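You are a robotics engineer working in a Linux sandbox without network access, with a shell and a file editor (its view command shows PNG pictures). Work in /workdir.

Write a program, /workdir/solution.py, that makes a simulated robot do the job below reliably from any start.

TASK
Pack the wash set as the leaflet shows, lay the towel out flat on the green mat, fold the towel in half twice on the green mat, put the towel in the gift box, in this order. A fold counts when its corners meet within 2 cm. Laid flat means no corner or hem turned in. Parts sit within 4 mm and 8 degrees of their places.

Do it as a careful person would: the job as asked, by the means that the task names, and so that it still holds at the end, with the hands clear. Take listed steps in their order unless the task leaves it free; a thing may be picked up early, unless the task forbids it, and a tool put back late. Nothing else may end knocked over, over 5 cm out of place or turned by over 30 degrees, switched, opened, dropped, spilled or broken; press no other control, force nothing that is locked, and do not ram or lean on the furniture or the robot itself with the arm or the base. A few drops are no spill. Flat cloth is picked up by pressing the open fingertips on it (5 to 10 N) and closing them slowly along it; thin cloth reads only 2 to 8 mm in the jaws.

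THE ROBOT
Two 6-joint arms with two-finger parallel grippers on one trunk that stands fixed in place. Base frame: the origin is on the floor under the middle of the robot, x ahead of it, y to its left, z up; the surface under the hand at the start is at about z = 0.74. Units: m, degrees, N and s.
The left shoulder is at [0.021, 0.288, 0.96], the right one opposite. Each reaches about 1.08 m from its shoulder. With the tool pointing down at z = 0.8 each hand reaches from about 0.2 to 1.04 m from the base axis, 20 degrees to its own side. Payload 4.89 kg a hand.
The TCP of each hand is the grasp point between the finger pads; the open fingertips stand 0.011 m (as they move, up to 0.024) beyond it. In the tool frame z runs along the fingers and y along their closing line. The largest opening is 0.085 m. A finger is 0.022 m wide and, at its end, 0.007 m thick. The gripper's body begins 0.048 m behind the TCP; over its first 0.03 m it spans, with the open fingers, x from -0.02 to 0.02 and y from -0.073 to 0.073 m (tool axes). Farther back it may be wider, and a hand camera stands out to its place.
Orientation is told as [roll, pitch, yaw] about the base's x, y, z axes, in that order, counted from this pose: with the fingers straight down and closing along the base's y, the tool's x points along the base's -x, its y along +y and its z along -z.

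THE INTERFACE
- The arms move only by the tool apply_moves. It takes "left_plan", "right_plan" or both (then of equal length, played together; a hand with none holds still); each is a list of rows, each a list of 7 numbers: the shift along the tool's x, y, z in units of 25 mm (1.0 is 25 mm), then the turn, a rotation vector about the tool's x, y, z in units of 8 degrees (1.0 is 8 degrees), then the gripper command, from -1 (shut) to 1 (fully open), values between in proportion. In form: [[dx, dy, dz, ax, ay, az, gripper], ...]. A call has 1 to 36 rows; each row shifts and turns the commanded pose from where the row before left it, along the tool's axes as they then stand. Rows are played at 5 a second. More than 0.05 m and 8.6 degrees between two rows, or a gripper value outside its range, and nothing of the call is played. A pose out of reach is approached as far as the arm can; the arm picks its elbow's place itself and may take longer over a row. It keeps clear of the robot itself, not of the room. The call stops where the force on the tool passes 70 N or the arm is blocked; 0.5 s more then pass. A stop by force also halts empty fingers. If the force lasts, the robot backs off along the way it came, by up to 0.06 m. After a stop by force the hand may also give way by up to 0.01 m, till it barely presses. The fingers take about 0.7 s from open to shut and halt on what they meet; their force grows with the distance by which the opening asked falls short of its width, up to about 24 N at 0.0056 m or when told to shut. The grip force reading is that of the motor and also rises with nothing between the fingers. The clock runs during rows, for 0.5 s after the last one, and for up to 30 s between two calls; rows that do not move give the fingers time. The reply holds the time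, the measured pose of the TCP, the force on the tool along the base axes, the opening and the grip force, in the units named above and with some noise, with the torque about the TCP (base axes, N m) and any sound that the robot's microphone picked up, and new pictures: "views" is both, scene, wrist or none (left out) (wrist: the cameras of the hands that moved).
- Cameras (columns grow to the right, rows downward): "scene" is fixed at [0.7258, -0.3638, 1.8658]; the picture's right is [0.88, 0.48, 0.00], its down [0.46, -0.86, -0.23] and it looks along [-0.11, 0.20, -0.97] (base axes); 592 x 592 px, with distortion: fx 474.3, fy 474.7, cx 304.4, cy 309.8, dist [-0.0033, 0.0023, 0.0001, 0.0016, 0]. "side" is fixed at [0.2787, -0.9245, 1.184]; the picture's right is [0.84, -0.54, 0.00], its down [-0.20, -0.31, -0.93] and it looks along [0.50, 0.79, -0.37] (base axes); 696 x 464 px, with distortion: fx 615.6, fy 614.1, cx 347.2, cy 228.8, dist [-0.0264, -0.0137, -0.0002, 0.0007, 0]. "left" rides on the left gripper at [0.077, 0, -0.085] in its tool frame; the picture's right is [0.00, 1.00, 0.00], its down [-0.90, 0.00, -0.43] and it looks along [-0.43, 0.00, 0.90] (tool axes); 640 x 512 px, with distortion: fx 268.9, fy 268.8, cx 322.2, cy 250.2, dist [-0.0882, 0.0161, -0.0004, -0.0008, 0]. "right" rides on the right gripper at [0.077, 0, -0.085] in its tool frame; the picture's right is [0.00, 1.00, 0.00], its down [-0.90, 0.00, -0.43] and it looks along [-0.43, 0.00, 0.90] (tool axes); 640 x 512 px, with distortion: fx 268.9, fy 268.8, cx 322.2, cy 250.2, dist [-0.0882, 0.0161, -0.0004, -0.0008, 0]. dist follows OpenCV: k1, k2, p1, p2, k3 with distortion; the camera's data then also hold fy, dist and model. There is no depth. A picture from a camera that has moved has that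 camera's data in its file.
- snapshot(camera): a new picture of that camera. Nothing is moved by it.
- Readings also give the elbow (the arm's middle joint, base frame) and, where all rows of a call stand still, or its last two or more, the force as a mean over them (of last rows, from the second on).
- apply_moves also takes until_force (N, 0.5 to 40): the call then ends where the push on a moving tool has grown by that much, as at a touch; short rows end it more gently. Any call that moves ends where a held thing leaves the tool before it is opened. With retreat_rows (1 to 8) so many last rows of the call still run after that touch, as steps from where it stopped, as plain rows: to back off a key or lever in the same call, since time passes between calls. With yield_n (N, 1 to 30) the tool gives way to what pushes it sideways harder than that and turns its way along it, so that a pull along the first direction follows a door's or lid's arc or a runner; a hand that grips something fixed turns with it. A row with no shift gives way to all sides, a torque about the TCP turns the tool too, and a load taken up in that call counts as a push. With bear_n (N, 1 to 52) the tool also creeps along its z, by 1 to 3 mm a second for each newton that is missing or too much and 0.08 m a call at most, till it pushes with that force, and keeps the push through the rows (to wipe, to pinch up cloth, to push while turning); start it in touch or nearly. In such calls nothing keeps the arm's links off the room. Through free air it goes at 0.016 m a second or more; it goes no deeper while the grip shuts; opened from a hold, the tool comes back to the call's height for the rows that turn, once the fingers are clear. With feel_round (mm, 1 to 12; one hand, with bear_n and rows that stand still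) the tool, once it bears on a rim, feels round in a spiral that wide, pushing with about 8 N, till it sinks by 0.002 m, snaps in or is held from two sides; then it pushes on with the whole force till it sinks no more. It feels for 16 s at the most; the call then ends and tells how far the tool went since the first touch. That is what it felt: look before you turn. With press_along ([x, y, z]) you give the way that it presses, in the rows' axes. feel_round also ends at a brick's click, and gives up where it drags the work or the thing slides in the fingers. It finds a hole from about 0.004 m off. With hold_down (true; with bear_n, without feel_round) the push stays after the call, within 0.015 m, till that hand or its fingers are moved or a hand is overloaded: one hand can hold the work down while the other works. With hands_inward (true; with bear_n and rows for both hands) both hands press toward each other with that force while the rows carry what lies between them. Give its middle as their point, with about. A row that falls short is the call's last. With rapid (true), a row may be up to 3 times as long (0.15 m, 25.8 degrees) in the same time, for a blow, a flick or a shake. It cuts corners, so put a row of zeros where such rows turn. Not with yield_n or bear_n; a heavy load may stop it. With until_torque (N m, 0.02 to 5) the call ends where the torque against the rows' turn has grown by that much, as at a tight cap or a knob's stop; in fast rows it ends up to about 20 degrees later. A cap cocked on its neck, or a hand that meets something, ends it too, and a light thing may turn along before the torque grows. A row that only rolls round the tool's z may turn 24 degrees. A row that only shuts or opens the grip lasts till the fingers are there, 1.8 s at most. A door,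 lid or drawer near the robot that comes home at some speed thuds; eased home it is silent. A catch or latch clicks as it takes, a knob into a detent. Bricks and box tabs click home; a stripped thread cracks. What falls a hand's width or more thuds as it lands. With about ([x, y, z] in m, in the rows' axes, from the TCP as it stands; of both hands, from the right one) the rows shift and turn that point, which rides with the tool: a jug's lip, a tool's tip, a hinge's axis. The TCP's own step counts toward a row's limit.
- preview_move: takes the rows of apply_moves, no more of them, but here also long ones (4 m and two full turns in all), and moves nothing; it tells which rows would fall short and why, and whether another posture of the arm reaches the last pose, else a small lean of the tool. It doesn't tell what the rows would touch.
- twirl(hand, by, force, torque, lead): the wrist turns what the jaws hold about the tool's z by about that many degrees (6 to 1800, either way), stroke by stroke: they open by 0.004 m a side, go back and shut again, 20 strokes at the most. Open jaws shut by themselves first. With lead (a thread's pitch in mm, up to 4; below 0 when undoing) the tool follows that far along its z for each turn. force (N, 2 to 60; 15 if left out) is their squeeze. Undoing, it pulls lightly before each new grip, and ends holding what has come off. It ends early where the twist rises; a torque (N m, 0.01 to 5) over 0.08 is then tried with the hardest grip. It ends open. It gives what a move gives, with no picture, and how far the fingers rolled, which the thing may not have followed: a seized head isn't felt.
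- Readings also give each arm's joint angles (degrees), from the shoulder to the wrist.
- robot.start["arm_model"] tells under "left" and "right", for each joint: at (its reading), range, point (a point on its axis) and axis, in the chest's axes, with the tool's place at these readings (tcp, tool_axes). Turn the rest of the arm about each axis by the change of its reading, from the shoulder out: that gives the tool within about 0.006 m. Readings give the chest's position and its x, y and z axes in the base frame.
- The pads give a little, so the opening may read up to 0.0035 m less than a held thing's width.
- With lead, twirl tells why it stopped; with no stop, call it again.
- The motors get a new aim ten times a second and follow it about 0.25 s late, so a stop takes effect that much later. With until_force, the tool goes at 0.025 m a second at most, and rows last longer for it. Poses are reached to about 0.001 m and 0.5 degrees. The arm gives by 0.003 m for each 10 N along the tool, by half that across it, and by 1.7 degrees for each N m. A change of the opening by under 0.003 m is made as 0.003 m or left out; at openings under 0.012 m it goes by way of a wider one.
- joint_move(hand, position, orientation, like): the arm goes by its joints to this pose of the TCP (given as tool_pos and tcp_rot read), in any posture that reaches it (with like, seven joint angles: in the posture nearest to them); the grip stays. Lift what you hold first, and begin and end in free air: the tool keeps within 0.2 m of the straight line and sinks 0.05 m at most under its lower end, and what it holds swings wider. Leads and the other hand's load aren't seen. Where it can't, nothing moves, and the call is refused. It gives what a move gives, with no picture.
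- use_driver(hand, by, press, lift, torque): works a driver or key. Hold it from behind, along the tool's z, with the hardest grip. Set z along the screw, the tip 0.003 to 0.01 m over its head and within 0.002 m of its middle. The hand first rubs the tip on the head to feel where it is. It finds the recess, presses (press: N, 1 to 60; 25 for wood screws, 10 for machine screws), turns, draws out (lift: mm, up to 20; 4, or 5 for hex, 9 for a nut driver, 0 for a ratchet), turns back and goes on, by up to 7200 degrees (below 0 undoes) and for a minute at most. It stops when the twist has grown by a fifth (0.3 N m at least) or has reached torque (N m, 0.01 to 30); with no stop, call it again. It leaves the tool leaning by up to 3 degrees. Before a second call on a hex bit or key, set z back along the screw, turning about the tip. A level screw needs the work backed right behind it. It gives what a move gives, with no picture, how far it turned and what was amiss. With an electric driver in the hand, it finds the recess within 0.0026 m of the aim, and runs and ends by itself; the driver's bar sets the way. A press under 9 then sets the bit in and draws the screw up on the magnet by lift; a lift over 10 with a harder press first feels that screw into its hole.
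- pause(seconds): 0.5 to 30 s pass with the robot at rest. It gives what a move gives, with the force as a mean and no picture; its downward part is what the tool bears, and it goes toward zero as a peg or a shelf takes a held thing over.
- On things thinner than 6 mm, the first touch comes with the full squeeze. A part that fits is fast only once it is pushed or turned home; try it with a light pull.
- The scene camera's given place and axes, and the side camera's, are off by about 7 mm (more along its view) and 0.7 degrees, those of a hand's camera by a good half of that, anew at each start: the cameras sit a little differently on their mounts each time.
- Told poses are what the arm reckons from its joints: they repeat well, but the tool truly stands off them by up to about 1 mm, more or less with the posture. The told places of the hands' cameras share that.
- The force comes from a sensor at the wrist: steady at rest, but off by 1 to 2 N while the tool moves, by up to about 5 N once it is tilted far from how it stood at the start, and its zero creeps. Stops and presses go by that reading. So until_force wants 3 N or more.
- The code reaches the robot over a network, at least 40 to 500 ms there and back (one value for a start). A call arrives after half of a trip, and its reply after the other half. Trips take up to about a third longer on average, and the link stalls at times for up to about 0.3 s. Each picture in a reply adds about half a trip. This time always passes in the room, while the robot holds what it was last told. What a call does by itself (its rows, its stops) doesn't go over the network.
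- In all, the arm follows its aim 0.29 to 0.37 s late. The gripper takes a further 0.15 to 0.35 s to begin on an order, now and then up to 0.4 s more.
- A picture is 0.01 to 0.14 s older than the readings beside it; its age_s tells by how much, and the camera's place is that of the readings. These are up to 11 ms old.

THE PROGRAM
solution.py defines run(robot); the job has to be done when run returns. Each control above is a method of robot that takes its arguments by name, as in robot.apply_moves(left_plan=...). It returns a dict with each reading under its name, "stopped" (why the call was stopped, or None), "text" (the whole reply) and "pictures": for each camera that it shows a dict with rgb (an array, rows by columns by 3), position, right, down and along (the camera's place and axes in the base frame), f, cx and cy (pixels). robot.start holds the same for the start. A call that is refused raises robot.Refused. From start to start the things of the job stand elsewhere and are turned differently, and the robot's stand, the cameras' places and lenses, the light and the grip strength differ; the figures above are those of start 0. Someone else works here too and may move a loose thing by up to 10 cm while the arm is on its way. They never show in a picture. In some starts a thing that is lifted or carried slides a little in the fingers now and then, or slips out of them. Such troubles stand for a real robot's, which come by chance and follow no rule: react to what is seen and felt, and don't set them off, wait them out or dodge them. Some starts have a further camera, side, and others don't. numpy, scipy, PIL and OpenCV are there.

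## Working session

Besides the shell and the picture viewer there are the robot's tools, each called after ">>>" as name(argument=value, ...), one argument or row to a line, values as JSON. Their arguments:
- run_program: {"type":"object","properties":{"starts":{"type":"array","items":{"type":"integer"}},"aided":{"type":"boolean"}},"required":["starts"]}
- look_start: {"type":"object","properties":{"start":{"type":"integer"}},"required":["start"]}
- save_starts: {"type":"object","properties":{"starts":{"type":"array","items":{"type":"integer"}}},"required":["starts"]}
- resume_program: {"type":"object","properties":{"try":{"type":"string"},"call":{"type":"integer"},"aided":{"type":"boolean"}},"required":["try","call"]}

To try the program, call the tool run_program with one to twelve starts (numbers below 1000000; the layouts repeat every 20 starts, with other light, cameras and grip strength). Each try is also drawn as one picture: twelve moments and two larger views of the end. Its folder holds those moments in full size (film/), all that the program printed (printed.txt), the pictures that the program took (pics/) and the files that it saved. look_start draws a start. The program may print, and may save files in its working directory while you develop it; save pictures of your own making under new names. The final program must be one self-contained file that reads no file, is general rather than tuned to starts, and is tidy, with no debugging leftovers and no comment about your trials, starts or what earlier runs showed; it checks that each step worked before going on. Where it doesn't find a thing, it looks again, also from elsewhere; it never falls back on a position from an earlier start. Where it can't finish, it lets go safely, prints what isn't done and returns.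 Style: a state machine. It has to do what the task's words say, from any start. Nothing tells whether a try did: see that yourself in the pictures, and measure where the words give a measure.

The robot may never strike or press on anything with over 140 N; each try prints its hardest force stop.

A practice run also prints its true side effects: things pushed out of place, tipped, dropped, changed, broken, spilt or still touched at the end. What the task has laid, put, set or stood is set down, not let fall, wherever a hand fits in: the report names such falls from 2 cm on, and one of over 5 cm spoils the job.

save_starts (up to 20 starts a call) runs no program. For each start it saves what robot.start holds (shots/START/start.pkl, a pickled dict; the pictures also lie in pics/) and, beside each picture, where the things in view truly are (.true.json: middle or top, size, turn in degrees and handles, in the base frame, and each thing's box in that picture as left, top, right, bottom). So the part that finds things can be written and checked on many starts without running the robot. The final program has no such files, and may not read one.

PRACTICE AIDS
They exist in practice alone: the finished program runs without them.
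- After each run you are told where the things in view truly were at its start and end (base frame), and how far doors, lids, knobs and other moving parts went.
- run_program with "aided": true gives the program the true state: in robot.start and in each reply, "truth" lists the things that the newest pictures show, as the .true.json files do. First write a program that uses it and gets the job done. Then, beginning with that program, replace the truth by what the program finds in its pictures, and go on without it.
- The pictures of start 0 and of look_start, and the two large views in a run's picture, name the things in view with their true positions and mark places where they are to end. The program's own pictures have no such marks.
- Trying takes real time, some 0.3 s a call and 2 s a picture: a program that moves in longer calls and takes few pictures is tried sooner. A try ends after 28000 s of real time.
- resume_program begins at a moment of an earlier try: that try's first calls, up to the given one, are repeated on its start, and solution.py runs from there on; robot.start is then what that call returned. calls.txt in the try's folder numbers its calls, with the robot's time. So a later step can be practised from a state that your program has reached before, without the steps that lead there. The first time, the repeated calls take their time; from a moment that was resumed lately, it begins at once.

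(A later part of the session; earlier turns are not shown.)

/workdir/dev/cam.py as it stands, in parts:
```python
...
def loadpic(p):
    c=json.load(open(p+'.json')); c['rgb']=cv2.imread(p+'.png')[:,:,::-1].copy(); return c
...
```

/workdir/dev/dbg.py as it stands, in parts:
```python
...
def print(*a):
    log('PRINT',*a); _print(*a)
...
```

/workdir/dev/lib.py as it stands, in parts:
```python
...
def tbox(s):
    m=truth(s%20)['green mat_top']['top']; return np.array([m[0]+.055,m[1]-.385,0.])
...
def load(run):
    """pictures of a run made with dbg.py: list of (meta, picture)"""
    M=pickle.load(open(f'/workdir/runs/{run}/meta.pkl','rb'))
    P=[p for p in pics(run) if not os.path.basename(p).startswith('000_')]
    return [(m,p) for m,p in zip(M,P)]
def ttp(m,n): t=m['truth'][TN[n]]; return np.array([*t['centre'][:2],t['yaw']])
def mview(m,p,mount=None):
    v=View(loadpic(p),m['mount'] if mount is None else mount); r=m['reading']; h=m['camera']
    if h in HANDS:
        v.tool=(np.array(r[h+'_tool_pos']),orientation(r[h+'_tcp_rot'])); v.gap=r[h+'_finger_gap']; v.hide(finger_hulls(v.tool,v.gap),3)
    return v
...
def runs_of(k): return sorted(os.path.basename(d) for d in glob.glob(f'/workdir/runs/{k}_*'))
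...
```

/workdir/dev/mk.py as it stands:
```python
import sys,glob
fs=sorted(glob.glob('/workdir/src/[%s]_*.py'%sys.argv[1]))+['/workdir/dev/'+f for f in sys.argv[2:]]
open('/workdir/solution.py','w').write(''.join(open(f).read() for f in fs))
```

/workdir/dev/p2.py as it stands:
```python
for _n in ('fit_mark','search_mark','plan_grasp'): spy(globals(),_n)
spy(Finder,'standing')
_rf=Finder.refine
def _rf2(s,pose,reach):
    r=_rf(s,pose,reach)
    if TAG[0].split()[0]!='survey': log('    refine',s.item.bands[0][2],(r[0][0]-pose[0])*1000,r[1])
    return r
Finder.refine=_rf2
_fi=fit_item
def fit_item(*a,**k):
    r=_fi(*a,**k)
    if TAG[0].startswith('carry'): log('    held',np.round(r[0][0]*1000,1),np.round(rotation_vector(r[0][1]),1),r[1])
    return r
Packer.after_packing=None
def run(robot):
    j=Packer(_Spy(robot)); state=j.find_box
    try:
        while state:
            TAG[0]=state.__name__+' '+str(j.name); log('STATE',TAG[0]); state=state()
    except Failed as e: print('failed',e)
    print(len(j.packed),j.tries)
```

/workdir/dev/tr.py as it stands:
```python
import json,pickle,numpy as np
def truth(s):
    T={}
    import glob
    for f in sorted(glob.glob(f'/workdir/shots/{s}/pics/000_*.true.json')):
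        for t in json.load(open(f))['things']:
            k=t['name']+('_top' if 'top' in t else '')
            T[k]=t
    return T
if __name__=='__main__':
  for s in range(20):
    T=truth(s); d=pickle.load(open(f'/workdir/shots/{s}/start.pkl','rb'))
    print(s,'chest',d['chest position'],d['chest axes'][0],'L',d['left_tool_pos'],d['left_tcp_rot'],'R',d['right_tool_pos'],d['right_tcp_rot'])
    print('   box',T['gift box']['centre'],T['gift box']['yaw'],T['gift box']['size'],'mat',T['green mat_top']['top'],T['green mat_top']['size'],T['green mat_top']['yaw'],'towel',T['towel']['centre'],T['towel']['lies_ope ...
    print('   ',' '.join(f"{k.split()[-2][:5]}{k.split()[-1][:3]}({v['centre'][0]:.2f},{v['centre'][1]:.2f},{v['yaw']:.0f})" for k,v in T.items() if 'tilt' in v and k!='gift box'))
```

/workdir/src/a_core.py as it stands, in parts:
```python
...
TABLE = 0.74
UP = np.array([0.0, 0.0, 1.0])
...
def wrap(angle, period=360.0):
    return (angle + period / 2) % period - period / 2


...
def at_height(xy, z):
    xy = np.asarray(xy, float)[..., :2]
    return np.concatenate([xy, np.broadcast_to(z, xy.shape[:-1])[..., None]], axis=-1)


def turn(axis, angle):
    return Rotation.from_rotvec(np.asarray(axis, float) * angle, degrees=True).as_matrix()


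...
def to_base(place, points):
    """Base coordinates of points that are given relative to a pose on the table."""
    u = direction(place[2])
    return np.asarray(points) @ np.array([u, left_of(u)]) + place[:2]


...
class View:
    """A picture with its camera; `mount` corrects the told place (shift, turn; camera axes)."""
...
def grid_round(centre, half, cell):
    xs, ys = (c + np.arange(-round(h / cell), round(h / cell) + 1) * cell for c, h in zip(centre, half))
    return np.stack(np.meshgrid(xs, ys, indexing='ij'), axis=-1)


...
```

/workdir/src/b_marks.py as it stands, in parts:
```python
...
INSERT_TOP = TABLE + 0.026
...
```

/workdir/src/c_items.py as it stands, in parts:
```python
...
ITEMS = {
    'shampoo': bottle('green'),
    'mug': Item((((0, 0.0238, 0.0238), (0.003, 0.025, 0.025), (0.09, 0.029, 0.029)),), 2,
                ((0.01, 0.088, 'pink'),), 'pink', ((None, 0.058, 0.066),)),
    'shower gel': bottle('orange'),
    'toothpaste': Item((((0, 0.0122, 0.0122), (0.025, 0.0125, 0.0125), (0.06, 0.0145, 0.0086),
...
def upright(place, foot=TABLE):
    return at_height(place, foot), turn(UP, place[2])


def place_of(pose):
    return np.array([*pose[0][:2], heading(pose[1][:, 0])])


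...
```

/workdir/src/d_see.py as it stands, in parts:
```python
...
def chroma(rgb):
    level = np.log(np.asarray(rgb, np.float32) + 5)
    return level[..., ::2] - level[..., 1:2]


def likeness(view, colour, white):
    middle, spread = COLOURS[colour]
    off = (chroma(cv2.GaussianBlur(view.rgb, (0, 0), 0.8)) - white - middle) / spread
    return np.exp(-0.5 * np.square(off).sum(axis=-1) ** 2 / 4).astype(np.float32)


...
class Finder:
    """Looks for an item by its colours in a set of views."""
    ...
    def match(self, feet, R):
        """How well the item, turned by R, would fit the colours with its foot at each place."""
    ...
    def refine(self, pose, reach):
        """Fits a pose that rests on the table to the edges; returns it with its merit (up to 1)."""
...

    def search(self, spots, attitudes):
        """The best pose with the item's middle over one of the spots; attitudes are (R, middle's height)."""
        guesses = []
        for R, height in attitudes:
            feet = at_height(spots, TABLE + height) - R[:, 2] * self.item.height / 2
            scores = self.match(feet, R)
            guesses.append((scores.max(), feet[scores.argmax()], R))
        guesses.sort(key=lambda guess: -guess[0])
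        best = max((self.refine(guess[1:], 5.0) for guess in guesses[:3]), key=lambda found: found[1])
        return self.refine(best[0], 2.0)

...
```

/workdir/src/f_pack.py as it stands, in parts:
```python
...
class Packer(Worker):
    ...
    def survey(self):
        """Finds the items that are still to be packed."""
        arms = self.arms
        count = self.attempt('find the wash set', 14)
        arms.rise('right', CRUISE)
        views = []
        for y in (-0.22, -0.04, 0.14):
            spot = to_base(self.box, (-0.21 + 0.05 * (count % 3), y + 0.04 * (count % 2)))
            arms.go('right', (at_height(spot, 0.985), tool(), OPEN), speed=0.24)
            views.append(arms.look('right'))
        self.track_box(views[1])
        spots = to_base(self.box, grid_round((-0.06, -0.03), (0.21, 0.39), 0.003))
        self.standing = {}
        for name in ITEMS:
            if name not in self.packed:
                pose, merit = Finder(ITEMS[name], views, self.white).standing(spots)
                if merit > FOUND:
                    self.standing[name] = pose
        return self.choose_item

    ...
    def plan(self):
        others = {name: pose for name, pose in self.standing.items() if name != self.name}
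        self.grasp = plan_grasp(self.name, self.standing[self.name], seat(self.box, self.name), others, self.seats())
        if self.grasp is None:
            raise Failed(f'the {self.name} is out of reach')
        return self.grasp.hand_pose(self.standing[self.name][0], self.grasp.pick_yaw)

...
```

View /workdir/v/a.png

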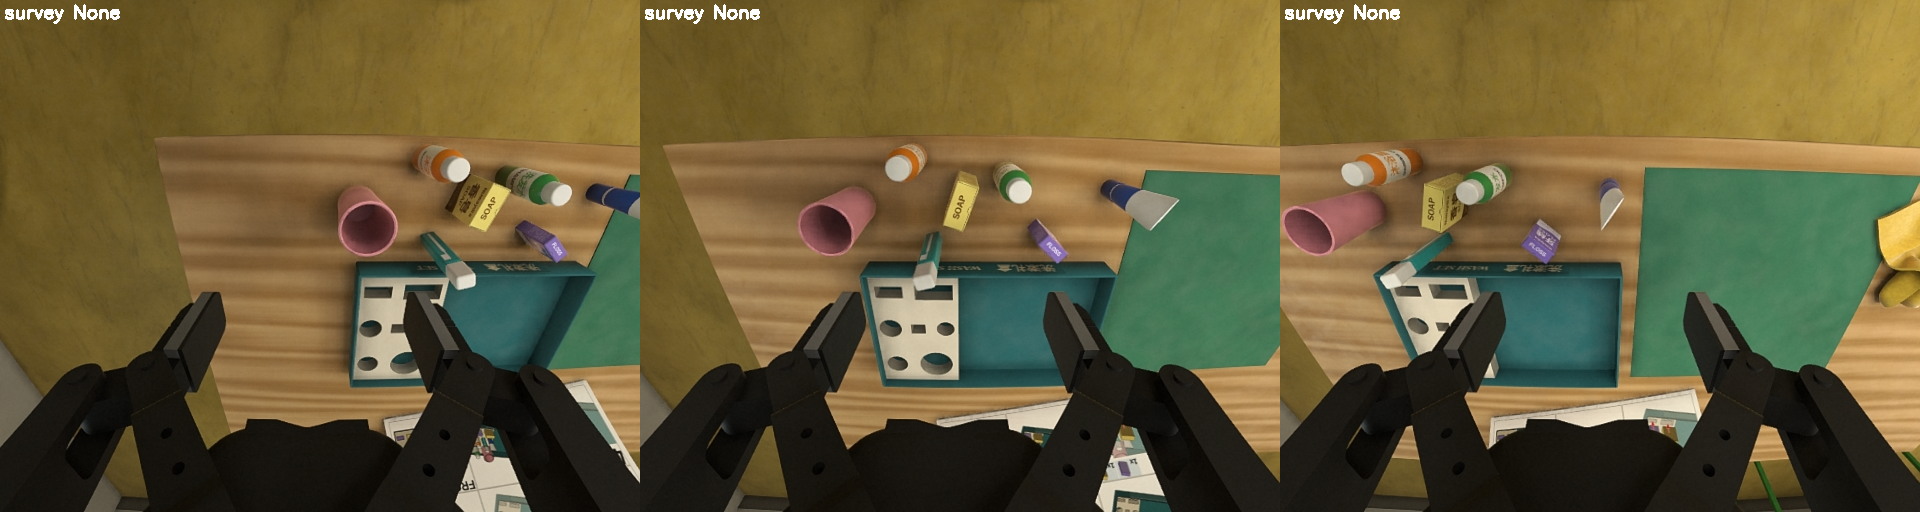

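```bash
cd /workdir; python3 - <<'E'
import re
s=open('src/d_see.py').read()
i=s.index('    def search(self, spots, attitudes):')
s=s[:i]+'''    def search(self, spots, attitudes, height):
        """The best pose near one of the spots where the colour shows most at this height.

        Attitudes are pairs of a rotation and the height of the item's middle.
        """
        seen = np.mean([view.plan(maps[..., 0], spots, TABLE + height)
                        for view, maps in zip(self.views, self.maps)], axis=0)
        likely = cv2.blur(seen, (7, 7)) - cv2.dilate(cv2.erode(cv2.blur(seen, (5, 5)), np.ones((19, 19))), np.ones((27, 27)))
        guesses = []
        for _ in range(5):
            peak = spots.reshape(-1, 2)[likely.argmax()]
            likely[np.linalg.norm(spots - peak, axis=-1) < 0.035] = -1
            near = grid_round(peak, (0.027, 0.027), 0.003).reshape(-1, 2)
            options = []
            for R, middle in attitudes:
                feet = at_height(near, TABLE + middle) - R[:, 2] * self.item.height / 2
                scores = self.match(feet, R)
                options.append((scores.max(), feet[scores.argmax()], R))
            guesses += sorted(options, key=lambda guess: -guess[0])[:2]
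        guesses.sort(key=lambda guess: -guess[0])
        best = max((self.refine(guess[1:], 5.0) for guess in guesses[:4] if guess[0] >= min(guesses[0][0], 0.4 * guesses[0][0])),
                   key=lambda found: found[1])
        return self.refine(best[0], 2.0)

    def standing(self, spots):
        yaws = (0,) if self.item.is_round else range(0, 180, 15)
        height = max(band[1] for band in self.item.bands if band[2] != 'white') - 0.008
        return self.search(spots, [(turn(UP, yaw), self.item.height / 2) for yaw in yaws], height)


'''
open('src/d_see.py','w').write(s)
E
cat > dev/t9.py <<'E'
from lib import *
def wh(L):
    cal=[(m,p) for m,p in L if m['tag'].startswith('calibrate')]
    mount=[m for m,p in L if m['tag'].startswith('survey')][0]['mount']
    return mount,cal
for r in runs_of(sys.argv[1]):
    L=load(r); mount,cal=wh(L); s=int(r.split('start')[1]); box=tbox(s)
    v=View(loadpic(cal[2][1]),mount)
    white=chroma(np.median(v.plan(v.rgb,to_base(box,grid_round((0.025,-0.11),(0.006,0.04),0.002)),INSERT_TOP),axis=(0,1)))
    S=[(m,p) for m,p in L if m['tag'].startswith('survey')][:3]; V=[mview(m,p) for m,p in S]
    spots=to_base(box,grid_round((-0.06,-0.03),(0.21,0.39),0.003)); out=[]; t=time.time()
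    for n in ITEMS:
        pose,merit=Finder(ITEMS[n],V,white).standing(spots); T=ttp(S[-1][0],n)
        out.append(f"{n[:7]} {1000*np.linalg.norm(pose[0][:2]-T[:2]):.1f} {0 if ITEMS[n].is_round else wrap(place_of(pose)[2]-T[2],180):.0f} {merit:.2f}")
    print(r[4:],' | '.join(out),round(time.time()-t))
E
cd dev; python3 t9.py 009
```

```text
start22 shampoo 1.5 0 0.24 | mug 1.4 0 0.31 | shower  1.2 0 0.31 | toothpa 1.3 0 0.43 | toothbr 1.9 2 0.26 | floss 0.7 1 0.36 | soap 1.4 0 0.36 16
start27 shampoo 1.5 0 0.30 | mug 1.2 0 0.39 | shower  1.0 0 0.36 | toothpa 1.5 1 0.35 | toothbr 197.3 37 0.07 | floss 1.6 -0 0.37 | soap 1.7 -0 0.29 19
start33 shampoo 1.9 0 0.44 | mug 1.3 0 0.40 | shower  1.6 0 0.39 | toothpa 1.6 0 0.35 | toothbr 1.5 -2 0.37 | floss 2.0 0 0.41 | soap 1.2 0 0.34 18
start34 shampoo 0.5 0 0.43 | mug 0.8 0 0.42 | shower  0.2 0 0.38 | toothpa 0.1 -0 0.40 | toothbr 0.9 4 0.34 | floss 0.5 0 0.42 | soap 0.4 -1 0.46 17
start35 shampoo 0.2 0 0.39 | mug 2.4 0 0.35 | shower  0.8 0 0.35 | toothpa 0.4 0 0.39 | toothbr 1.0 1 0.39 | floss 1.0 0 0.34 | soap 1.2 -0 0.40 14
start37 shampoo 1.3 0 0.38 | mug 1.1 0 0.35 | shower  0.7 0 0.31 | toothpa 1.2 -1 0.42 | toothbr 1.1 2 0.34 | floss 0.2 1 0.39 | soap 1.9 1 0.38 15
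start46 shampoo 0.8 0 0.35 | mug 0.6 0 0.39 | shower  0.4 0 0.36 | toothpa 1.2 -0 0.44 | toothbr 1.3 -3 0.35 | floss 0.7 0 0.47 | soap 0.5 0 0.40 15
start58 shampoo 1.7 0 0.38 | mug 0.5 0 0.32 | shower  0.8 0 0.34 | toothpa 0.7 -1 0.45 | toothbr 0.6 -2 0.31 | floss 0.5 1 0.39 | soap 0.6 -1 0.38 16
```

```bash
cd /workdir; python3 - <<'E'
s=open('src/d_see.py').read()
i=s.index('    def search(self, spots, attitudes, height):')
s=s[:i]+'''    def guesses(self, spots, attitudes):
        """Score, foot and rotation for each attitude, with the item's middle over each spot."""
        for R, middle in attitudes:
            feet = at_height(spots, TABLE + middle) - R[:, 2] * self.item.height / 2
            yield self.match(feet, R), feet, R

    def search(self, spots, attitudes):
        """The best pose over one of the spots; an attitude is a rotation and the middle's height."""
        spots = spots.reshape(-1, 2)
        likely = np.max([guess[0] for guess in self.guesses(spots, attitudes[::3])], axis=0)
        options = []
        for _ in range(4):
            peak = spots[likely.argmax()]
            likely[np.linalg.norm(spots - peak, axis=-1) < 0.03] = -1
            near = grid_round(peak, (0.012, 0.012), 0.002).reshape(-1, 2)
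            found = [(scores.max(), feet[scores.argmax()], R) for scores, feet, R in self.guesses(near, attitudes)]
            options += sorted(found, key=lambda option: -option[0])[:2]
        top = max(option[0] for option in options)
        fits = [self.refine(option[1:], 5.0) for option in options if option[0] >= top - 0.6 * abs(top)]
        return self.refine(max(fits, key=lambda fit: fit[1])[0], 2.0)

    def standing(self, spots):
        yaws = (0,) if self.item.is_round else range(0, 180, 15)
        return self.search(spots, [(turn(UP, yaw), self.item.height / 2) for yaw in yaws])


'''
open('src/d_see.py','w').write(s)
E
sed -i 's/(0.21,0.39),0.003/(0.21,0.39),0.006/' dev/t9.py; sed -i 's/(0.21, 0.39), 0.003/(0.21, 0.39), 0.006/' src/f_pack.py; cd dev; python3 t9.py 009
```

```text
start22 shampoo 1.4 0 0.24 | mug 1.4 0 0.31 | shower  1.2 0 0.31 | toothpa 1.3 0 0.43 | toothbr 1.9 1 0.26 | floss 0.7 1 0.36 | soap 1.4 0 0.36 32
start27 shampoo 1.6 0 0.30 | mug 1.2 0 0.39 | shower  1.0 0 0.36 | toothpa 1.5 1 0.35 | toothbr 1.1 1 0.31 | floss 1.6 -0 0.37 | soap 585.9 -87 0.10 36
start33 shampoo 1.9 0 0.44 | mug 1.3 0 0.40 | shower  1.6 0 0.39 | toothpa 1.6 0 0.35 | toothbr 1.5 -2 0.37 | floss 2.0 0 0.41 | soap 1.2 0 0.34 24
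start34 shampoo 0.5 0 0.43 | mug 0.8 0 0.42 | shower  0.2 0 0.38 | toothpa 0.1 -0 0.40 | toothbr 0.9 4 0.34 | floss 0.5 0 0.42 | soap 493.8 67 0.17 28
start35 shampoo 0.2 0 0.39 | mug 2.4 0 0.35 | shower  0.8 0 0.35 | toothpa 0.4 0 0.39 | toothbr 1.0 0 0.39 | floss 1.0 -0 0.34 | soap 1.2 -0 0.40 27
start37 shampoo 1.3 0 0.38 | mug 1.1 0 0.35 | shower  0.7 0 0.31 | toothpa 1.2 -1 0.42 | toothbr 1.1 -1 0.33 | floss 0.2 1 0.39 | soap 1.9 1 0.38 24
start46 shampoo 0.8 0 0.35 | mug 0.6 0 0.39 | shower  0.4 0 0.36 | toothpa 1.2 -0 0.44 | toothbr 1.3 -5 0.35 | floss 0.7 0 0.47 | soap 456.8 16 0.16 25
start58 shampoo 1.7 0 0.38 | mug 0.5 0 0.32 | shower  0.8 0 0.34 | toothpa 0.7 -1 0.45 | toothbr 0.6 -2 0.31 | floss 0.5 1 0.39 | soap 0.6 -1 0.38 32
```

```bash
cd /workdir/dev; cat > t10.py <<'E'
from lib import *
ims=[]
for r in ['009_start27','009_start34','009_start46','009_start22']:
    L=load(r); mount=[m for m,p in L if m['tag'].startswith('survey')][0]['mount']; cal=[(m,p) for m,p in L if m['tag'].startswith('calibrate')]
    s=int(r.split('start')[1]); box=tbox(s); v=View(loadpic(cal[2][1]),mount)
    white=chroma(np.median(v.plan(v.rgb,to_base(box,grid_round((0.025,-0.11),(0.006,0.04),0.002)),INSERT_TOP),axis=(0,1)))
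    S=[(m,p) for m,p in L if m['tag'].startswith('survey')][:3]; V=[mview(m,p) for m,p in S]
    F=Finder(ITEMS['soap'],V,white); T=ttp(S[-1][0],'soap'); P=upright(T)
    print(r,T,'match true',F.match(P[0][None],P[1]))
    spots=to_base(box,grid_round((-0.06,-0.03),(0.21,0.39),0.006)); pose,m=F.standing(spots); print(pose[0],m,F.match(pose[0][None],pose[1]))
    ims.append(np.vstack([V[1].rgb,np.dstack([(F.maps[1][...,0]*255).astype(np.uint8)]*3)])[::2,::2])
cv2.imwrite('../v/a.png',np.hstack(ims)[...,::-1])
E
python3 t10.py
```

```text
009_start27 [ 6.44e-01 -8.60e-02  8.60e+01] match true [0.18803213]
[ 0.90446465 -0.61078284  0.74      ] 0.10413277825778816 [0.23507813]
009_start34 [  0.688  -0.361 112.   ] match true [0.68853982]
[ 0.89489007 -0.80941093  0.74      ] 0.1670107732040933 [0.66762077]
009_start46 [  0.717  -0.218 161.   ] match true [0.64932986]
[ 0.95473986 -0.60801164  0.74      ] 0.16164925488216225 [0.51205651]
009_start22 [  0.649  -0.148 -60.   ] match true [0.51369062]
[ 0.6478368  -0.14722908  0.74      ] 0.3621196569947799 [0.52923127]
```

View /workdir/v/a.png

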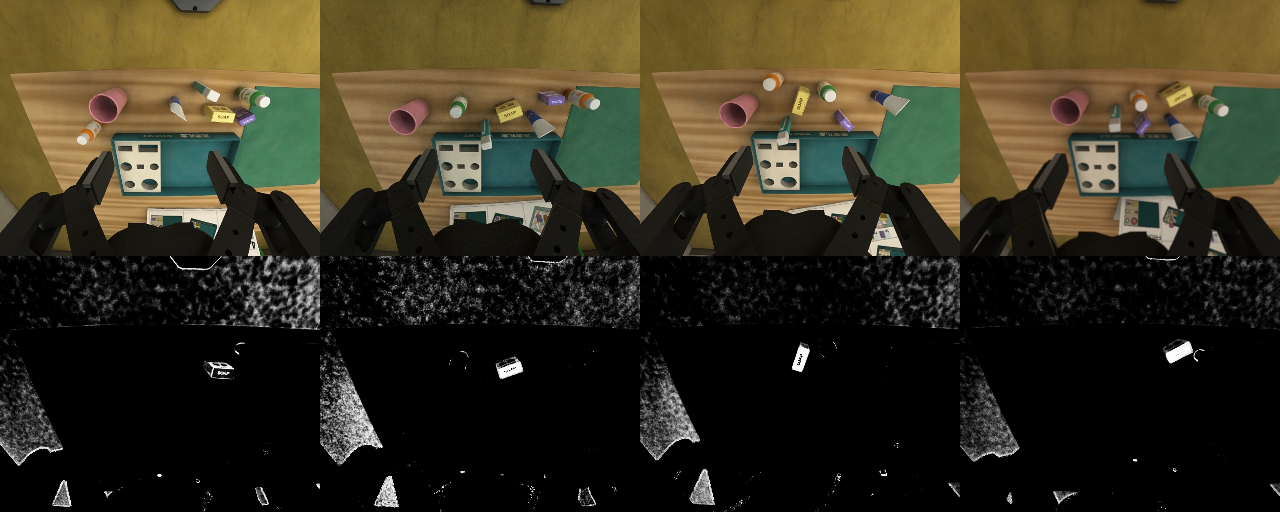

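```bash
cd /workdir; python3 - <<'E'
s=open('src/d_see.py').read()
s=s.replace('''    off = (chroma(cv2.GaussianBlur(view.rgb, (0, 0), 0.8)) - white - middle) / spread
''','''    rgb = cv2.GaussianBlur(view.rgb, (0, 0), 0.8)
    overexposed = rgb.max(axis=-1, keepdims=True) > 235
    off = (chroma(rgb) - white - middle) / spread / np.where(overexposed, 1.8, 1.0)
''')
s=s.replace("for _ in range(4):\n            peak","for _ in range(5):\n            peak").replace("axis=-1) < 0.03] = -1","axis=-1) < 0.04] = -1")
open('src/d_see.py','w').write(s)
E
sed -i 's/(-0.06,-0.03),(0.21,0.39)/(-0.06,0.02),(0.21,0.33)/' dev/t9.py; sed -i 's/(-0.06, -0.03), (0.21, 0.39)/(-0.06, 0.02), (0.21, 0.33)/' src/f_pack.py; cd dev; python3 t9.py 009; cd ..;  python3 dev/mk.py "a-df" dbg.py p2.py
```

```text
start22 shampoo 1.4 0 0.24 | mug 1.4 0 0.31 | shower  1.2 0 0.31 | toothpa 1.3 0 0.43 | toothbr 1.9 1 0.26 | floss 0.7 1 0.37 | soap 1.4 0 0.36 23
start27 shampoo 1.6 0 0.30 | mug 1.2 0 0.39 | shower  1.0 0 0.36 | toothpa 1.5 1 0.35 | toothbr 1.1 1 0.31 | floss 1.6 -0 0.37 | soap 1.7 -0 0.36 23
start33 shampoo 1.9 0 0.44 | mug 1.3 0 0.40 | shower  1.6 0 0.39 | toothpa 1.6 0 0.35 | toothbr 1.5 -2 0.37 | floss 2.0 0 0.41 | soap 1.2 0 0.34 23
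start34 shampoo 0.5 0 0.43 | mug 0.8 0 0.42 | shower  0.2 0 0.38 | toothpa 0.1 -0 0.40 | toothbr 0.9 4 0.34 | floss 0.5 0 0.42 | soap 0.4 -1 0.46 22
start35 shampoo 0.2 0 0.39 | mug 2.4 0 0.35 | shower  0.8 0 0.35 | toothpa 0.4 0 0.39 | toothbr 1.0 0 0.39 | floss 1.0 -0 0.34 | soap 1.2 -0 0.40 21
start37 shampoo 1.3 0 0.38 | mug 1.1 0 0.35 | shower  0.7 0 0.31 | toothpa 1.2 -1 0.42 | toothbr 1.1 -1 0.33 | floss 0.2 1 0.39 | soap 1.9 1 0.38 22
start46 shampoo 0.8 0 0.35 | mug 0.6 0 0.39 | shower  0.4 0 0.36 | toothpa 1.2 -0 0.44 | toothbr 1.3 -5 0.35 | floss 0.7 0 0.47 | soap 0.5 0 0.40 26
start58 shampoo 1.7 0 0.38 | mug 0.5 0 0.32 | shower  0.8 0 0.34 | toothpa 0.7 -1 0.45 | toothbr 0.6 -2 0.31 | floss 0.5 1 0.39 | soap 0.6 -1 0.38 24
```

>>> run_program(
  starts=[58,46],
  aided=true,
)

```text
start 58: the program ran to its end; ended at 245 s after 137 calls; force stops 0; side effects: none; picture: runs/010_start58/film.png
truly, at the start (base frame, m): tooth mug middle [0.679, -0.554, 0.785], turned -123.0 degrees; shampoo bottle middle [0.559, -0.169, 0.786], turned -160.0 degrees; shower gel bottle middle [0.602, -0.432, 0.786], turned -50.0 degrees; toothpaste tube middle [0.619, -0.139, 0.793], turned 121.0 degrees; travel toothbrush middle [0.624, -0.329, 0.797], turned -77.0 degrees; guest soap middle [0.574, -0.351, 0.773], turned -49.0 degrees; floss pack middle [0.604, -0.268, 0.769], turned 64.0 degrees; towel middle [0.742, 0.356, 0.758], its own corners [[0.747, 0.446, 0.744], [0.793, 0.331, 0.743], [0.664, 0.226, 0.745], [0.668, 0.423, 0.744]], 38% lying open; green mat top [0.72, 0.105, 0.742], turned -90.0 degrees; gift box top [0.775, -0.218, 0.744], turned -90.0 degrees; gift box middle [0.775, -0.28, 0.76], turned -90.0 degrees
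truly, at the end (base frame, m): tooth mug middle [0.843, -0.358, 0.789], turned -163.0 degrees; shampoo bottle middle [0.843, -0.422, 0.79], turned -160.0 degrees; shower gel bottle middle [0.767, -0.423, 0.79], turned -50.0 degrees; toothpaste tube middle [0.767, -0.341, 0.797], turned 90.0 degrees; travel toothbrush middle [0.767, -0.382, 0.801], turned -90.0 degrees; guest soap middle [0.702, -0.357, 0.777], turned -90.0 degrees; floss pack middle [0.702, -0.419, 0.773], turned 90.0 degrees; towel middle [0.742, 0.356, 0.758], its own corners [[0.747, 0.446, 0.744], [0.793, 0.331, 0.743], [0.664, 0.226, 0.745], [0.668, 0.423, 0.744]], 38% lying open; green mat top [0.72, 0.105, 0.742], turned -90.0 degrees; gift box top [0.775, -0.218, 0.744], turned -90.0 degrees; gift box middle [0.775, -0.28, 0.76], turned -90.0 degrees
7 {'find the gift box': 1, 'find the wash set': 1, 'take the shampoo': 1, 'take the mug': 1, 'take the shower gel': 1, 'take the toothpaste': 1, 'take the toothbrush': 1, 'take the floss': 1, 'take the soap': 1}

start 46: the program ran to its end; ended at 278 s after 133 calls; force stops 0; side effects: none; picture: runs/010_start46/film.png
truly, at the start (base frame, m): tooth mug middle [0.733, -0.352, 0.785], turned -85.0 degrees; shampoo bottle middle [0.695, -0.163, 0.786], turned 81.0 degrees; shower gel bottle middle [0.674, -0.274, 0.786], turned -60.0 degrees; toothpaste tube middle [0.71, -0.028, 0.793], turned 147.0 degrees; travel toothbrush middle [0.778, -0.254, 0.797], turned -75.0 degrees; guest soap middle [0.717, -0.218, 0.773], turned 161.0 degrees; floss pack middle [0.769, -0.111, 0.769], turned 48.0 degrees; towel middle [0.81, 0.483, 0.758], its own corners [[0.809, 0.573, 0.744], [0.863, 0.461, 0.743], [0.746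, 0.35, 0.745], [0.732, 0.545, 0.744]], 37% lying open; green mat top [0.87, 0.205, 0.742], turned -90.0 degrees; gift box top [0.925, -0.118, 0.744], turned -90.0 degrees; gift box middle [0.925, -0.18, 0.76], turned -90.0 degrees
truly, at the end (base frame, m): tooth mug middle [0.994, -0.258, 0.789], turned -45.0 degrees; shampoo bottle middle [0.993, -0.322, 0.79], turned 121.0 degrees; shower gel bottle middle [0.917, -0.325, 0.79], turned -60.0 degrees; toothpaste tube middle [0.917, -0.241, 0.797], turned 90.0 degrees; travel toothbrush middle [0.917, -0.282, 0.801], turned -90.0 degrees; guest soap middle [0.85, -0.257, 0.777], turned 90.0 degrees; floss pack middle [0.851, -0.319, 0.773], turned 90.0 degrees; towel middle [0.81, 0.483, 0.758], its own corners [[0.809, 0.573, 0.744], [0.863, 0.461, 0.743], [0.746, 0.35, 0.745], [0.732, 0.545, 0.744]], 37% lying open; green mat top [0.87, 0.205, 0.742], turned -90.0 degrees; gift box top [0.925, -0.118, 0.744], turned -90.0 degrees; gift box middle [0.925, -0.18, 0.76], turned -90.0 degrees
7 {'find the gift box': 1, 'find the wash set': 1, 'take the shampoo': 1, 'take the mug': 1, 'take the shower gel': 1, 'take the toothpaste': 1, 'take the toothbrush': 1, 'take the floss': 1, 'take the soap': 1}
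```

```bash
cd /workdir; cat dev/base0.py | sed -n 60,180p; cat dev/e6.py; cat dev/seq.py
```

```text
def tip_out(w): return 0.011 + math.sqrt(0.0575**2 - (0.037 - (0.0854 - w) / 2)**2) - 0.044
def stretch(h, p, R):
    sg = 1 if h == 'right' else -1
    W = np.asarray(p) - 0.242 * R[:, 2] - np.array([0.06, -0.42 * sg, 0.96])
    r = math.hypot(W[0], W[1])
    a = math.atan2(W[1], W[0]) - sg * math.asin(min(1, 0.134 / r))
    n = np.array([-math.sin(a), math.cos(a), 0])
    u = np.cross(R[:, 2], n); u /= np.linalg.norm(u)
    return float(np.linalg.norm(W - 0.1 * u - sg * 0.134 * n))
def tcp_for(tip, R, w): return np.asarray(tip) - R[:, 2] * tip_out(w)
def need_tilt(h, tip, yaw, t0=0, lim=0.795):
    for t in range(int(t0), 70, 2):
        if stretch(h, tcp_for(tip, tool(yaw, t), 0), tool(yaw, t)) < lim: return t
    return 70
def pinch(b, G, w=0.04, F=7, views=None, z=0.742, steps=2):
    """G: hand -> (xy, yaw, tilt)"""
    R = {h: tool(g[1], g[2]) for h, g in G.items()}
    at = lambda h, dz: (tcp_for([G[h][0][0], G[h][0][1], z + dz + 0.011 * abs(math.sin(math.radians(G[h][2])))], R[h], w), R[h], w)
    b.move({h: at(h, 0.10) for h in G}, {**{h: at(h, 0.008) for h in G}, 'v': 0.15}, tag='above')
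    b.move({**{h: (None, None, w) for h in G}, 'n': 5}, {**{h: (None, None, 0.016) for h in G}, 'n': steps}, {**{h: (None, None, 0.0) for h in G}, 'n': 1},{**{h: (None, None, 0.0) for h in G}, 'n': 2}, bear_n=F, tag='pinch', views=views)
def tipat(tip, yaw, tilt, w=0.0):
    R = tool(yaw, tilt); return (tcp_for(tip, R, w), R, w)
PARK = {'left': ([0.42, 0.55, 1.08], tool(0), 0.085), 'right': ([0.42, -0.55, 1.08], tool(0), 0.085)}
def corners(rep):
    T = thing(rep, 'towel'); print('   corners', T and (T['own_corners'], T['lies_open']))
    return np.array(T['own_corners'])
def overview(b, mat, h='left'):
    sg = 1 if h == 'left' else -1
    rep = b.move({h: ([mat[0] - 0.04, mat[1] + 0.05 * sg, 1.03], tool(0, -12), 0.085)}, views='wrist', tag='over')
    return corners(rep)

def proj(c,P):
    P=np.asarray(P,float); d=P-np.array(c['position'])
    x=d@np.array(c['right']);y=d@np.array(c['down']);z=d@np.array(c['along'])
    x=x/z;y=y/z;k1,k2,p1,p2,k3=c['dist'];r2=x*x+y*y;q=1+k1*r2+k2*r2*r2+k3*r2**3
    return np.stack([c['f']*(x*q+2*p1*x*y+p2*(r2+2*x*x))+c['cx'],c['fy']*(y*q+p1*(r2+2*y*y)+2*p2*x*y)+c['cy']],-1)
def outline(c,mat,res=0.0015):
    xs=np.arange(mat[0]-0.215,mat[0]+0.25,res);ys=np.arange(mat[1]-0.2,mat[1]+0.45,res)
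    X,Y=np.meshgrid(xs,ys,indexing='ij')
    uv=proj(c,np.stack([X,Y,np.full_like(X,0.745)],-1)).astype(np.float32)
    im=cv2.GaussianBlur(cv2.remap(c['rgb'],uv[...,0],uv[...,1],cv2.INTER_LINEAR).astype(np.float32),(0,0),1)+4
    f=np.log(im[...,1]**2/im[...,0]/im[...,2])
    m=((f>0.55)&(im[...,0]>im[...,1])&(im[...,0]>60)).astype(np.uint8)
    cs,_=cv2.findContours(m,cv2.RETR_EXTERNAL,cv2.CHAIN_APPROX_NONE)
    k=max(cs,key=cv2.contourArea)[:,0]
    return np.stack([xs[k[:,1]],ys[k[:,0]]],1)
def unit(v): v=np.asarray(v,float); return v/np.linalg.norm(v)
def release(b,hs,w=0.03,up=0.08,out=None):
    b.move({**{h:(None,None,w) for h in hs}},{**{h:(None,None,w) for h in hs},'n':1},{**{h:(b.pose(h)[0]+[0,0,up]+(out[h] if out else np.zeros(3)),None,None) for h in hs},'v':0.1},tag='rel')
def both(tips,yaws=None,t0=0,**k):
    return {**{h:tipat(p,(yaws or {}).get(h,0),need_tilt(h,p,(yaws or {}).get(h,0),t0)) for h,p in tips.items()},**k}
def look(b,mat):
    b.move(dict(right=([0.5,-0.35,1.05],tool(0),0.085),left=([mat[0]-0.12,mat[1]+0.15,1.0],tool(0,0),0.085)))
    rep=b.move(dict(left=([mat[0]-0.01,mat[1]+0.06,1.05],tool(0,0),0.085)),views='wrist',tag='over')
    return corners(rep),rep['pictures']['left']
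def R3(yaw,tilt,roll): return tool(yaw,tilt)@Rotation.from_euler('x',roll,degrees=True).as_matrix()
def pinch2(b,G,w=0.04,F=7,rows=8,z=0.742,views=None,high=0.10):
    """G: hand -> (xy,yaw,tilt,roll); smooth closing"""
    R={h:R3(*g[1:]) for h,g in G.items()}
    at=lambda h,dz:(tcp_for([G[h][0][0],G[h][0][1],z+dz+0.011*abs(math.sin(math.radians(G[h][2])))],R[h],w),R[h],w)
    b.move({h:at(h,high) for h in G},{**{h:at(h,0.007) for h in G},'v':0.15},tag='above')
    plan=[[0,0,0,0,0,0,grip_cmd(w)]]*5
    for i in range(rows): plan.append([0.004*(-1)**i,0,0,0,0,0,grip_cmd(w+(0.013-w)*(i+1)/rows)])
    plan+=[[0,0,0,0,0,0,-1]]*3
    a={h+'_plan':plan for h in G}
    if views: a['views']=views
    b.last=b.r.apply_moves(**a,bear_n=F)
    for h in G: b.grip[h]=0.0
    b.log('pinch',list(G))
    return all(b.last[h+'_finger_gap']>0.002 for h in G)
def order(C):
    k=np.argsort(C[:,0]); n=k[:2][np.argsort(C[k[:2],1])]; f=k[2:][np.argsort(C[k[2:],1])]
    return C[n[0],:2],C[n[1],:2],C[f[0],:2],C[f[1],:2]
def ins(A,B,sg,a=0.03,c=0.014):
    e=unit(B-A); n=np.array([e[1],-e[0]])*sg
    return A+e*a+n*c,B-e*a+n*c
def lay(b,mat,A,B,w=0.045):
    d=B-A; yaw=np.degrees(np.arctan2(d[1],d[0]))-90
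    span=np.linalg.norm(d)-w+0.005
    Y={'left':yaw,'right':yaw}
    if not pinch2(b,{h:(p,yaw,need_tilt(h,[p[0],p[1],0.745],yaw),0) for h,p in (('right',A),('left',B))},w=w):
        release(b,('left','right'),w=w); return False
    x0=mat[0]-0.185+0.02+0.012
    yr=mat[1]-span/2 if span>0.17 else mat[1]-0.11
    e=unit(d)*(w/2)
    def at(x,z,t0=0,**k): return both({'right':[x,yr,z],'left':[x,yr+span,z]},t0=t0,**k)
    b.move(both({'right':[*(A+e),0.80],'left':[*(B-e),0.80]},Y),at(x0+0.15,1.08),at(x0+0.29,1.07),{'left':(None,)*3,'n':2},tag='far')
    b.move(at(x0+0.29,1.03),at(x0+0.20,0.935,v=0.15),at(x0+0.12,0.84,v=0.15),at(x0+0.07,0.785,v=0.15),at(x0+0.035,0.76,v=0.1),at(x0,0.752,v=0.1),tag='laid')
    release(b,('left','right'),w=w)
    return True
def flatten(b,robot):
    T=thing(robot.start,'towel'); c=np.array(T['own_corners'][2]); m=np.array(T['centre'])
    mat=np.array(thing(robot.start,'green mat')['top'])
    u=m-c;u[2]=0;u/=np.linalg.norm(u)
    p=c+u*0.04
    yaw=np.degrees(np.arctan2(u[1],u[0]))-90
    b.move(dict(right=PARK['right']))
    for k in range(3):
        if pinch2(b,{'left':(p,yaw,need_tilt('left',p,yaw),0)},w=0.045+0.01*k): break
        release(b,['left'],up=0.03); p=p+u*0.005
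    q1=np.array([p[0]+0.10,p[1]-0.13,0.84])
    q=np.array([mat[0]-0.03,mat[1]-0.12,0.77])
    b.move(both({'left':[p[0],p[1]-0.02,0.78]},{'left':yaw}),both({'left':q1},{'left':yaw+20},v=0.15),both({'left':q},{'left':0},v=0.15),both({'left':q+[0,-0.015,-0.02]}),tag='drag')
    release(b,['left'],w=0.045)
    C,pic=look(b,mat)
    if np.linalg.norm(C[2]-C[3])>0.28:
        lay(b,mat,*ins(C[2,:2],C[3,:2],1))
    else:
        O=outline(pic,mat)
        A=C[2,:2]; d=np.linalg.norm(O-A,axis=1)
        k=np.where(abs(d-0.235)<0.003)[0]; k=k[np.argmin(O[k,0])]
        lay(b,mat,*ins(A,O[k],1))
    C,pic=look(b,mat)
    for k in range(2):
        nr,nl,fr,fl=order(C)
        if min(np.linalg.norm(C[i]-C[i-1]) for i in range(4))>0.275: break
        if np.linalg.norm(fr-fl)>0.25: lay(b,mat,*ins(fr,fl,-1))
        elif np.linalg.norm(nr-nl)>0.25: lay(b,mat,*ins(nr,nl,1))
        else: return None
        C,pic=look(b,mat)
    return mat,C
def Rz(a): return Rotation.from_euler('z',a,degrees=True).as_matrix()
def Rax(ax,a): return Rotation.from_rotvec(np.asarray(ax,float)*math.radians(a)).as_matrix()
def reachR(h,tip,R,ax=(0,-1,0),t0=0):
    for t in range(int(t0),72,2):
        Q=Rax(ax,t)@R
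        if stretch(h,tcp_for(tip,Q,0),Q)<0.795: break
    return (tcp_for(tip,Q,0),Q,0.0)
def resample(O,d=0.002):
    from scipy.ndimage import gaussian_filter1d
    O=gaussian_filter1d(O,1.0,axis=0,mode='wrap')
    if np.sum(O[:,0]*np.roll(O[:,1],-1)-O[:,1]*np.roll(O[:,0],-1))<0: O=O[::-1]
    Q=np.vstack([O,O[:1]]); s=np.r_[0,np.cumsum(np.linalg.norm(np.diff(Q,axis=0),axis=1))]
    t=np.arange(0,s[-1],d); return np.stack([np.interp(t,s,Q[:,0]),np.interp(t,s,Q[:,1])],1)
def vertices(O,k=7):
    a=O-np.roll(O,k,0); c=np.roll(O,-k,0)-O
    ang=np.degrees(np.arctan2(a[:,0]*c[:,1]-a[:,1]*c[:,0],(a*c).sum(1)))
    return [(i,ang[i]) for i in range(len(O)) if ang[i]>25 and ang[i]>=np.roll(ang,k-i)[:2*k+1].max()]
def edge_grip(O,p,u,w,inset=-0.002):
    v=np.array([-u[1],u[0]]); d=O-p; k=(abs(d@v)<0.009)&(np.linalg.norm(d,axis=1)<0.06)
    return p+u*((d[k]@u).min()+inset+w/2)
def pinch3(b,G,w=0.045,F=7,rows=8,z=0.745,views=None,high=0.09,drop=0.0025):
    """G: hand -> (xy,u,yaw)"""
    R={};T={}
    for h,(p,u,yaw) in G.items():
        t=need_tilt(h,[p[0],p[1],z],yaw); sg=np.sign(tool(yaw)[:2,1]@u)
        roll=np.degrees(drop/w)
        R[h]=Rax(np.cross([u[0],u[1],0],[0,0,1]),roll)@tool(yaw,t)
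        T[h]=np.array([p[0],p[1],z-drop/2])-R[h][:,0]*0.011*min(1,t/10)
    at=lambda h,dz:(tcp_for(T[h]+[0,0,dz],R[h],w),R[h],w)
    b.move({h:at(h,high) for h in G},{**{h:at(h,0.003) for h in G},'v':0.15},tag='above')
    plan=[[0,0,0,0,0,0,grip_cmd(w)]]*4
    for i in range(rows): plan.append([0.004*(-1)**i,0,0,0,0,0,grip_cmd(w+(0.013-w)*(i+1)/rows)])
    plan+=[[0,0,0,0,0,0,-1]]*3
    a={h+'_plan':plan for h in G}
    if views: a['views']=views
    b.last=b.r.apply_moves(**a,bear_n=F)
    for h in G: b.grip[h]=0.0
    b.log('pinch',list(G))
    print('GAP',w,[b.last[h+'_finger_gap'] for h in G])
    return all(b.last[h+'_finger_gap']>0.002 for h in G)
def lay3(b,mat,O,A,B,fwd,w=0.045):
    e=unit(B-A); n=np.array([e[1],-e[0]])*(-1 if fwd else 1); yaw=np.degrees(np.arctan2(e[1],e[0]))-90
    A=edge_grip(O,A+n*0.013,e,w); B=edge_grip(O,B+n*0.013,-e,w)
    if not pinch3(b,{'right':(A,e,yaw),'left':(B,-e,yaw)},w=w):
        release(b,('left','right'),w=w); return False
    span=np.linalg.norm(B-A)-w+0.004
    x0=mat[0]-0.185+0.02+0.013; yr=mat[1]-span/2
    R={h:b.pose(h)[1] for h in ('left','right')}
    def at(x,z,**k): return dict(right=reachR('right',[x,yr,z],tool(0)),left=reachR('left',[x,yr+span,z],tool(0)),**k)
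    up=dict(right=reachR('right',[*(A+e*w/2+n*0.02),0.80],R['right']),left=reachR('left',[*(B-e*w/2+n*0.02),0.80],R['left']))
    if not fwd:
        b.move(up,at(x0+0.15,1.08),at(x0+0.29,1.07),{'left':(None,)*3,'n':2},tag='far')
        b.move(at(x0+0.29,1.03),at(x0+0.20,0.935,v=0.15),at(x0+0.12,0.84,v=0.15),at(x0+0.07,0.785,v=0.15),at(x0+0.035,0.76,v=0.1),at(x0,0.752,v=0.1),tag='laid')
    else:
        x1=x0+0.274
        b.move(up,at(x1-0.15,1.05),at(x1-0.33,1.07),{'left':(None,)*3,'n':2},tag='near')
        b.move(at(x1-0.31,1.03),at(x1-0.21,0.935,v=0.15),at(x1-0.13,0.84,v=0.15),at(x1-0.08,0.785,v=0.15),at(x1-0.04,0.765,v=0.1),at(x1,0.757,v=0.1),tag='laid')
    release(b,('left','right'),w=w)
    return True
def flat3(b,robot):
    T=thing(robot.start,'towel'); c=np.array(T['own_corners'][2]); m=np.array(T['centre'])
    mat=np.array(thing(robot.start,'green mat')['top'])
    b.move(dict(right=PARK['right']))
    for k in range(3):
        u=unit((m-c)[:2]); yaw=np.degrees(np.arctan2(u[1],u[0]))-90
        p=c[:2]+u*(0.0225+0.003*k)
        if pinch3(b,{'left':(p,u,yaw)},z=c[2]): break
        release(b,['left'],up=0.05,w=0.045); c=corners(robot.snapshot(camera='left'))[2]
    q=np.array([mat[0]-0.04,mat[1]-0.12,0.765])
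    b.move(both({'left':[p[0],p[1]-0.02,0.765]},{'left':yaw}),both({'left':q},{'left':10},v=0.15),both({'left':q+[0,-0.015,-0.015]},{'left':10}),tag='drag')
    release(b,['left'],w=0.045)
    for k in range(4):
        C,pic=look(b,mat); O=resample(outline(pic,mat))
        if k and min(np.linalg.norm(C[i]-C[i-1]) for i in range(4))>0.285 and min(np.linalg.norm(C[i]-C[i-2]) for i in range(2))>0.405: return mat,C,O
        V=[O[i] for i,a in vertices(O)]
        near=lambda p:min(V,key=lambda v:np.linalg.norm(v-p[:2]))
        if k==0 or np.linalg.norm(C[0]-C[1])<0.27:
            A=near(C[2]); B=min((v for v in V if np.linalg.norm(v-C[3,:2])<0.08 and np.linalg.norm(v-A)>0.18),key=lambda v:np.linalg.norm(v-A))
            lay3(b,mat,O,A,B,False)
        else: lay3(b,mat,O,near(C[1]),near(C[0]),True)
def fold1(b,mat,C,O,var):
    nr,nl,fr,fl=order(C); w=0.045
    e=unit(fl-fr); n=np.array([-e[1],e[0]]); a0=np.degrees(np.arctan2(e[1],e[0]))-90
    S={'right':1,'left':-1}; P={'right':fr,'left':fl}; Q={'right':nr,'left':nl}
    G={};E={}
    for h in S:
        if var<3:
            u=unit(e*S[h]+n); G[h]=(edge_grip(O,P[h],u,w,0.002),u,a0+45*S[h]); E[h]=Q[h]+unit(e*S[h]-n)*0.04
        else:
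            u=e*S[h]; G[h]=(edge_grip(O,P[h]+n*0.004,u,w),u,a0); E[h]=Q[h]+u*0.04+n*0.0
    if not pinch3(b,G,w=w): release(b,('left','right'),w=w); return False
    R0={h:b.pose(h)[1] for h in S}
    R1={}
    for h in S:
        if var==0: R1[h]=tool(a0+135*S[h])
        if var==1: R1[h]=Rax([0,-1,0],40)@tool(a0+110*S[h])
        if var==2: R1[h]=Rax([0,-1,0],45)@tool(a0+45*S[h])
        if var==3: R1[h]=tool(a0,65)
    segs=[]
    for s,z in ((0.08,0.045),(0.25,0.09),(0.5,0.11),(0.75,0.09),(0.92,0.05),(1,0.02 if var else 0.014)):
        g={'v':0.12}
        for h in S:
            rv=Rotation.from_matrix(R1[h]@R0[h].T).as_rotvec()
            p0=G[h][0]+e*S[h]*0.014
            g[h]=reachR(h,[*(p0+(E[h]-p0)*s),0.742+z],Rotation.from_rotvec(rv*s).as_matrix()@R0[h])
        segs.append(g)
    b.move(*segs,views='wrist',tag='fold'); corners(b.last)
    b.snap('side')
    wo=0.022
    b.move({h:(None,None,wo) for h in S},{**{h:(None,None,wo) for h in S},'n':1},{**{h:(b.pose(h)[0]+[*((n-e*S[h]*(var==0))*0.05),0.006],None,None) for h in S},'v':0.08},{h:(b.pose(h)[0]+[*(n*0.05),0.08],None,None) for h in S},tag='rel')
    return True
def run(robot):
    b=Bot(robot)
    var=VARS[round(robot.start['pictures']['scene']['f'],1)]; print('var',var)
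    r=flat3(b,robot)
    if r is None: return
    mat,C,O=r
    for k in range(2):
        if fold1(b,mat,C,O,var): break
        C,pic=look(b,mat); O=resample(outline(pic,mat))
    b.move({h:(b.pose(h)[0]+[-0.03,0,0.06],tool(0),None) for h in ('left','right')})
    C,pic=look(b,mat); O=resample(outline(pic,mat))
    xm=(O[:,0].min()+O[:,0].max())/2
    k=abs(O[:,0]-xm)<0.01; w=0.05
    P=np.array([xm,O[k,1].max()+0.002-w/2]); Q=np.array([xm,O[k,1].min()+0.045])
    pinch3(b,{'left':(P,np.array([0,-1.]),0)},w=w,views='wrist',z=0.75,drop=0.006)
    segs=[]
    for s,z in ((0.08,0.045),(0.25,0.09),(0.5,0.11),(0.75,0.09),(0.92,0.06),(1,0.03)):
        segs.append(dict(left=reachR('left',[*(P+(Q-P)*s),0.742+z],Rax([1,0,0],s*(30 if var%2 else 0))@tool(0)),v=0.12))
    b.move(*segs,views='wrist',tag='fold2')
    b.snap('side')
    p=b.pose('left')[0]
    b.move(dict(left=(None,None,0.035)),dict(left=(None,None,0.035)),dict(left=(p+[0,-0.06,0.008],None,None),v=0.08),dict(left=(p+[0,-0.06,0.09],None,None)),tag='rel')
    look(b,mat)
import sys
from cam import *
from tr import truth
run=sys.argv[1]; ims=[]; n=int(sys.argv[2]) if len(sys.argv)>2 else 5
for d in sorted(glob.glob(f'/workdir/runs/{run}_start*'),key=lambda d:int(d.split('start')[1])):
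  s=int(d.split('start')[1]); m=truth(s%20)['green mat_top']['top']; row=[]
  for p in pics(os.path.basename(d),'left')[1:]:
    c=loadpic(p)
    if c['position'][2]>1.05: row.append(label(ortho(c,m[0]-.23,m[0]+.2,m[1]-.21,m[1]+.24,0.745,0.0022),s))
  row=row[-n:]
  ims+=row+[np.zeros((10,10,3),np.uint8)]*(n-len(row))
save('a',grid(ims,2*n))
```

```bash
cd /workdir; for s in 58 46; do grep -E "STATE insert|\[insert\]" runs/010_start$s/log.txt | awk '/STATE/{if(n)printf "%s:%d ",nm,n; nm=$3; n=0; next}{n++}END{print nm":"n}'; done; ls runs | tr '\n' ' '; cat runs/010_start58/calls.txt | tail -3; du -sh runs; df -h /workdir | tail -1
```

```text
shampoo:2 mug:2 shower:2 toothpaste:2 toothbrush:2 floss:10 soap:2
shampoo:2 mug:2 shower:2 toothpaste:2 toothbrush:2 floss:4 soap:2
002_start0 003_start0 003_start3 003_start7 003_start8 004_start0 004_start19 004_start3 004_start6 005_start0 005_start1 005_start10 005_start3 005_start6 005_start8 006_start0 006_start1 006_start10 006_start12 006_start13 006_start16 006_start2 006_start4 006_start5 006_start9 007_start0 007_start1 007_start10 007_start2 007_start3 007_start4 007_start6 007_start8 008_start20 008_start22 008_start26 008_start27 008_start30 008_start31 008_start33 008_start38 009_start22 009_start27 009_start33 009_start34 009_start35 009_start37 009_start46 009_start58 010_start46 010_start58 135 243.3 s apply_moves
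136 243.5 s snapshot
137 245.0 s apply_moves
600M	runs
/dev/vda        252G  2.1G   80G   3% /
```

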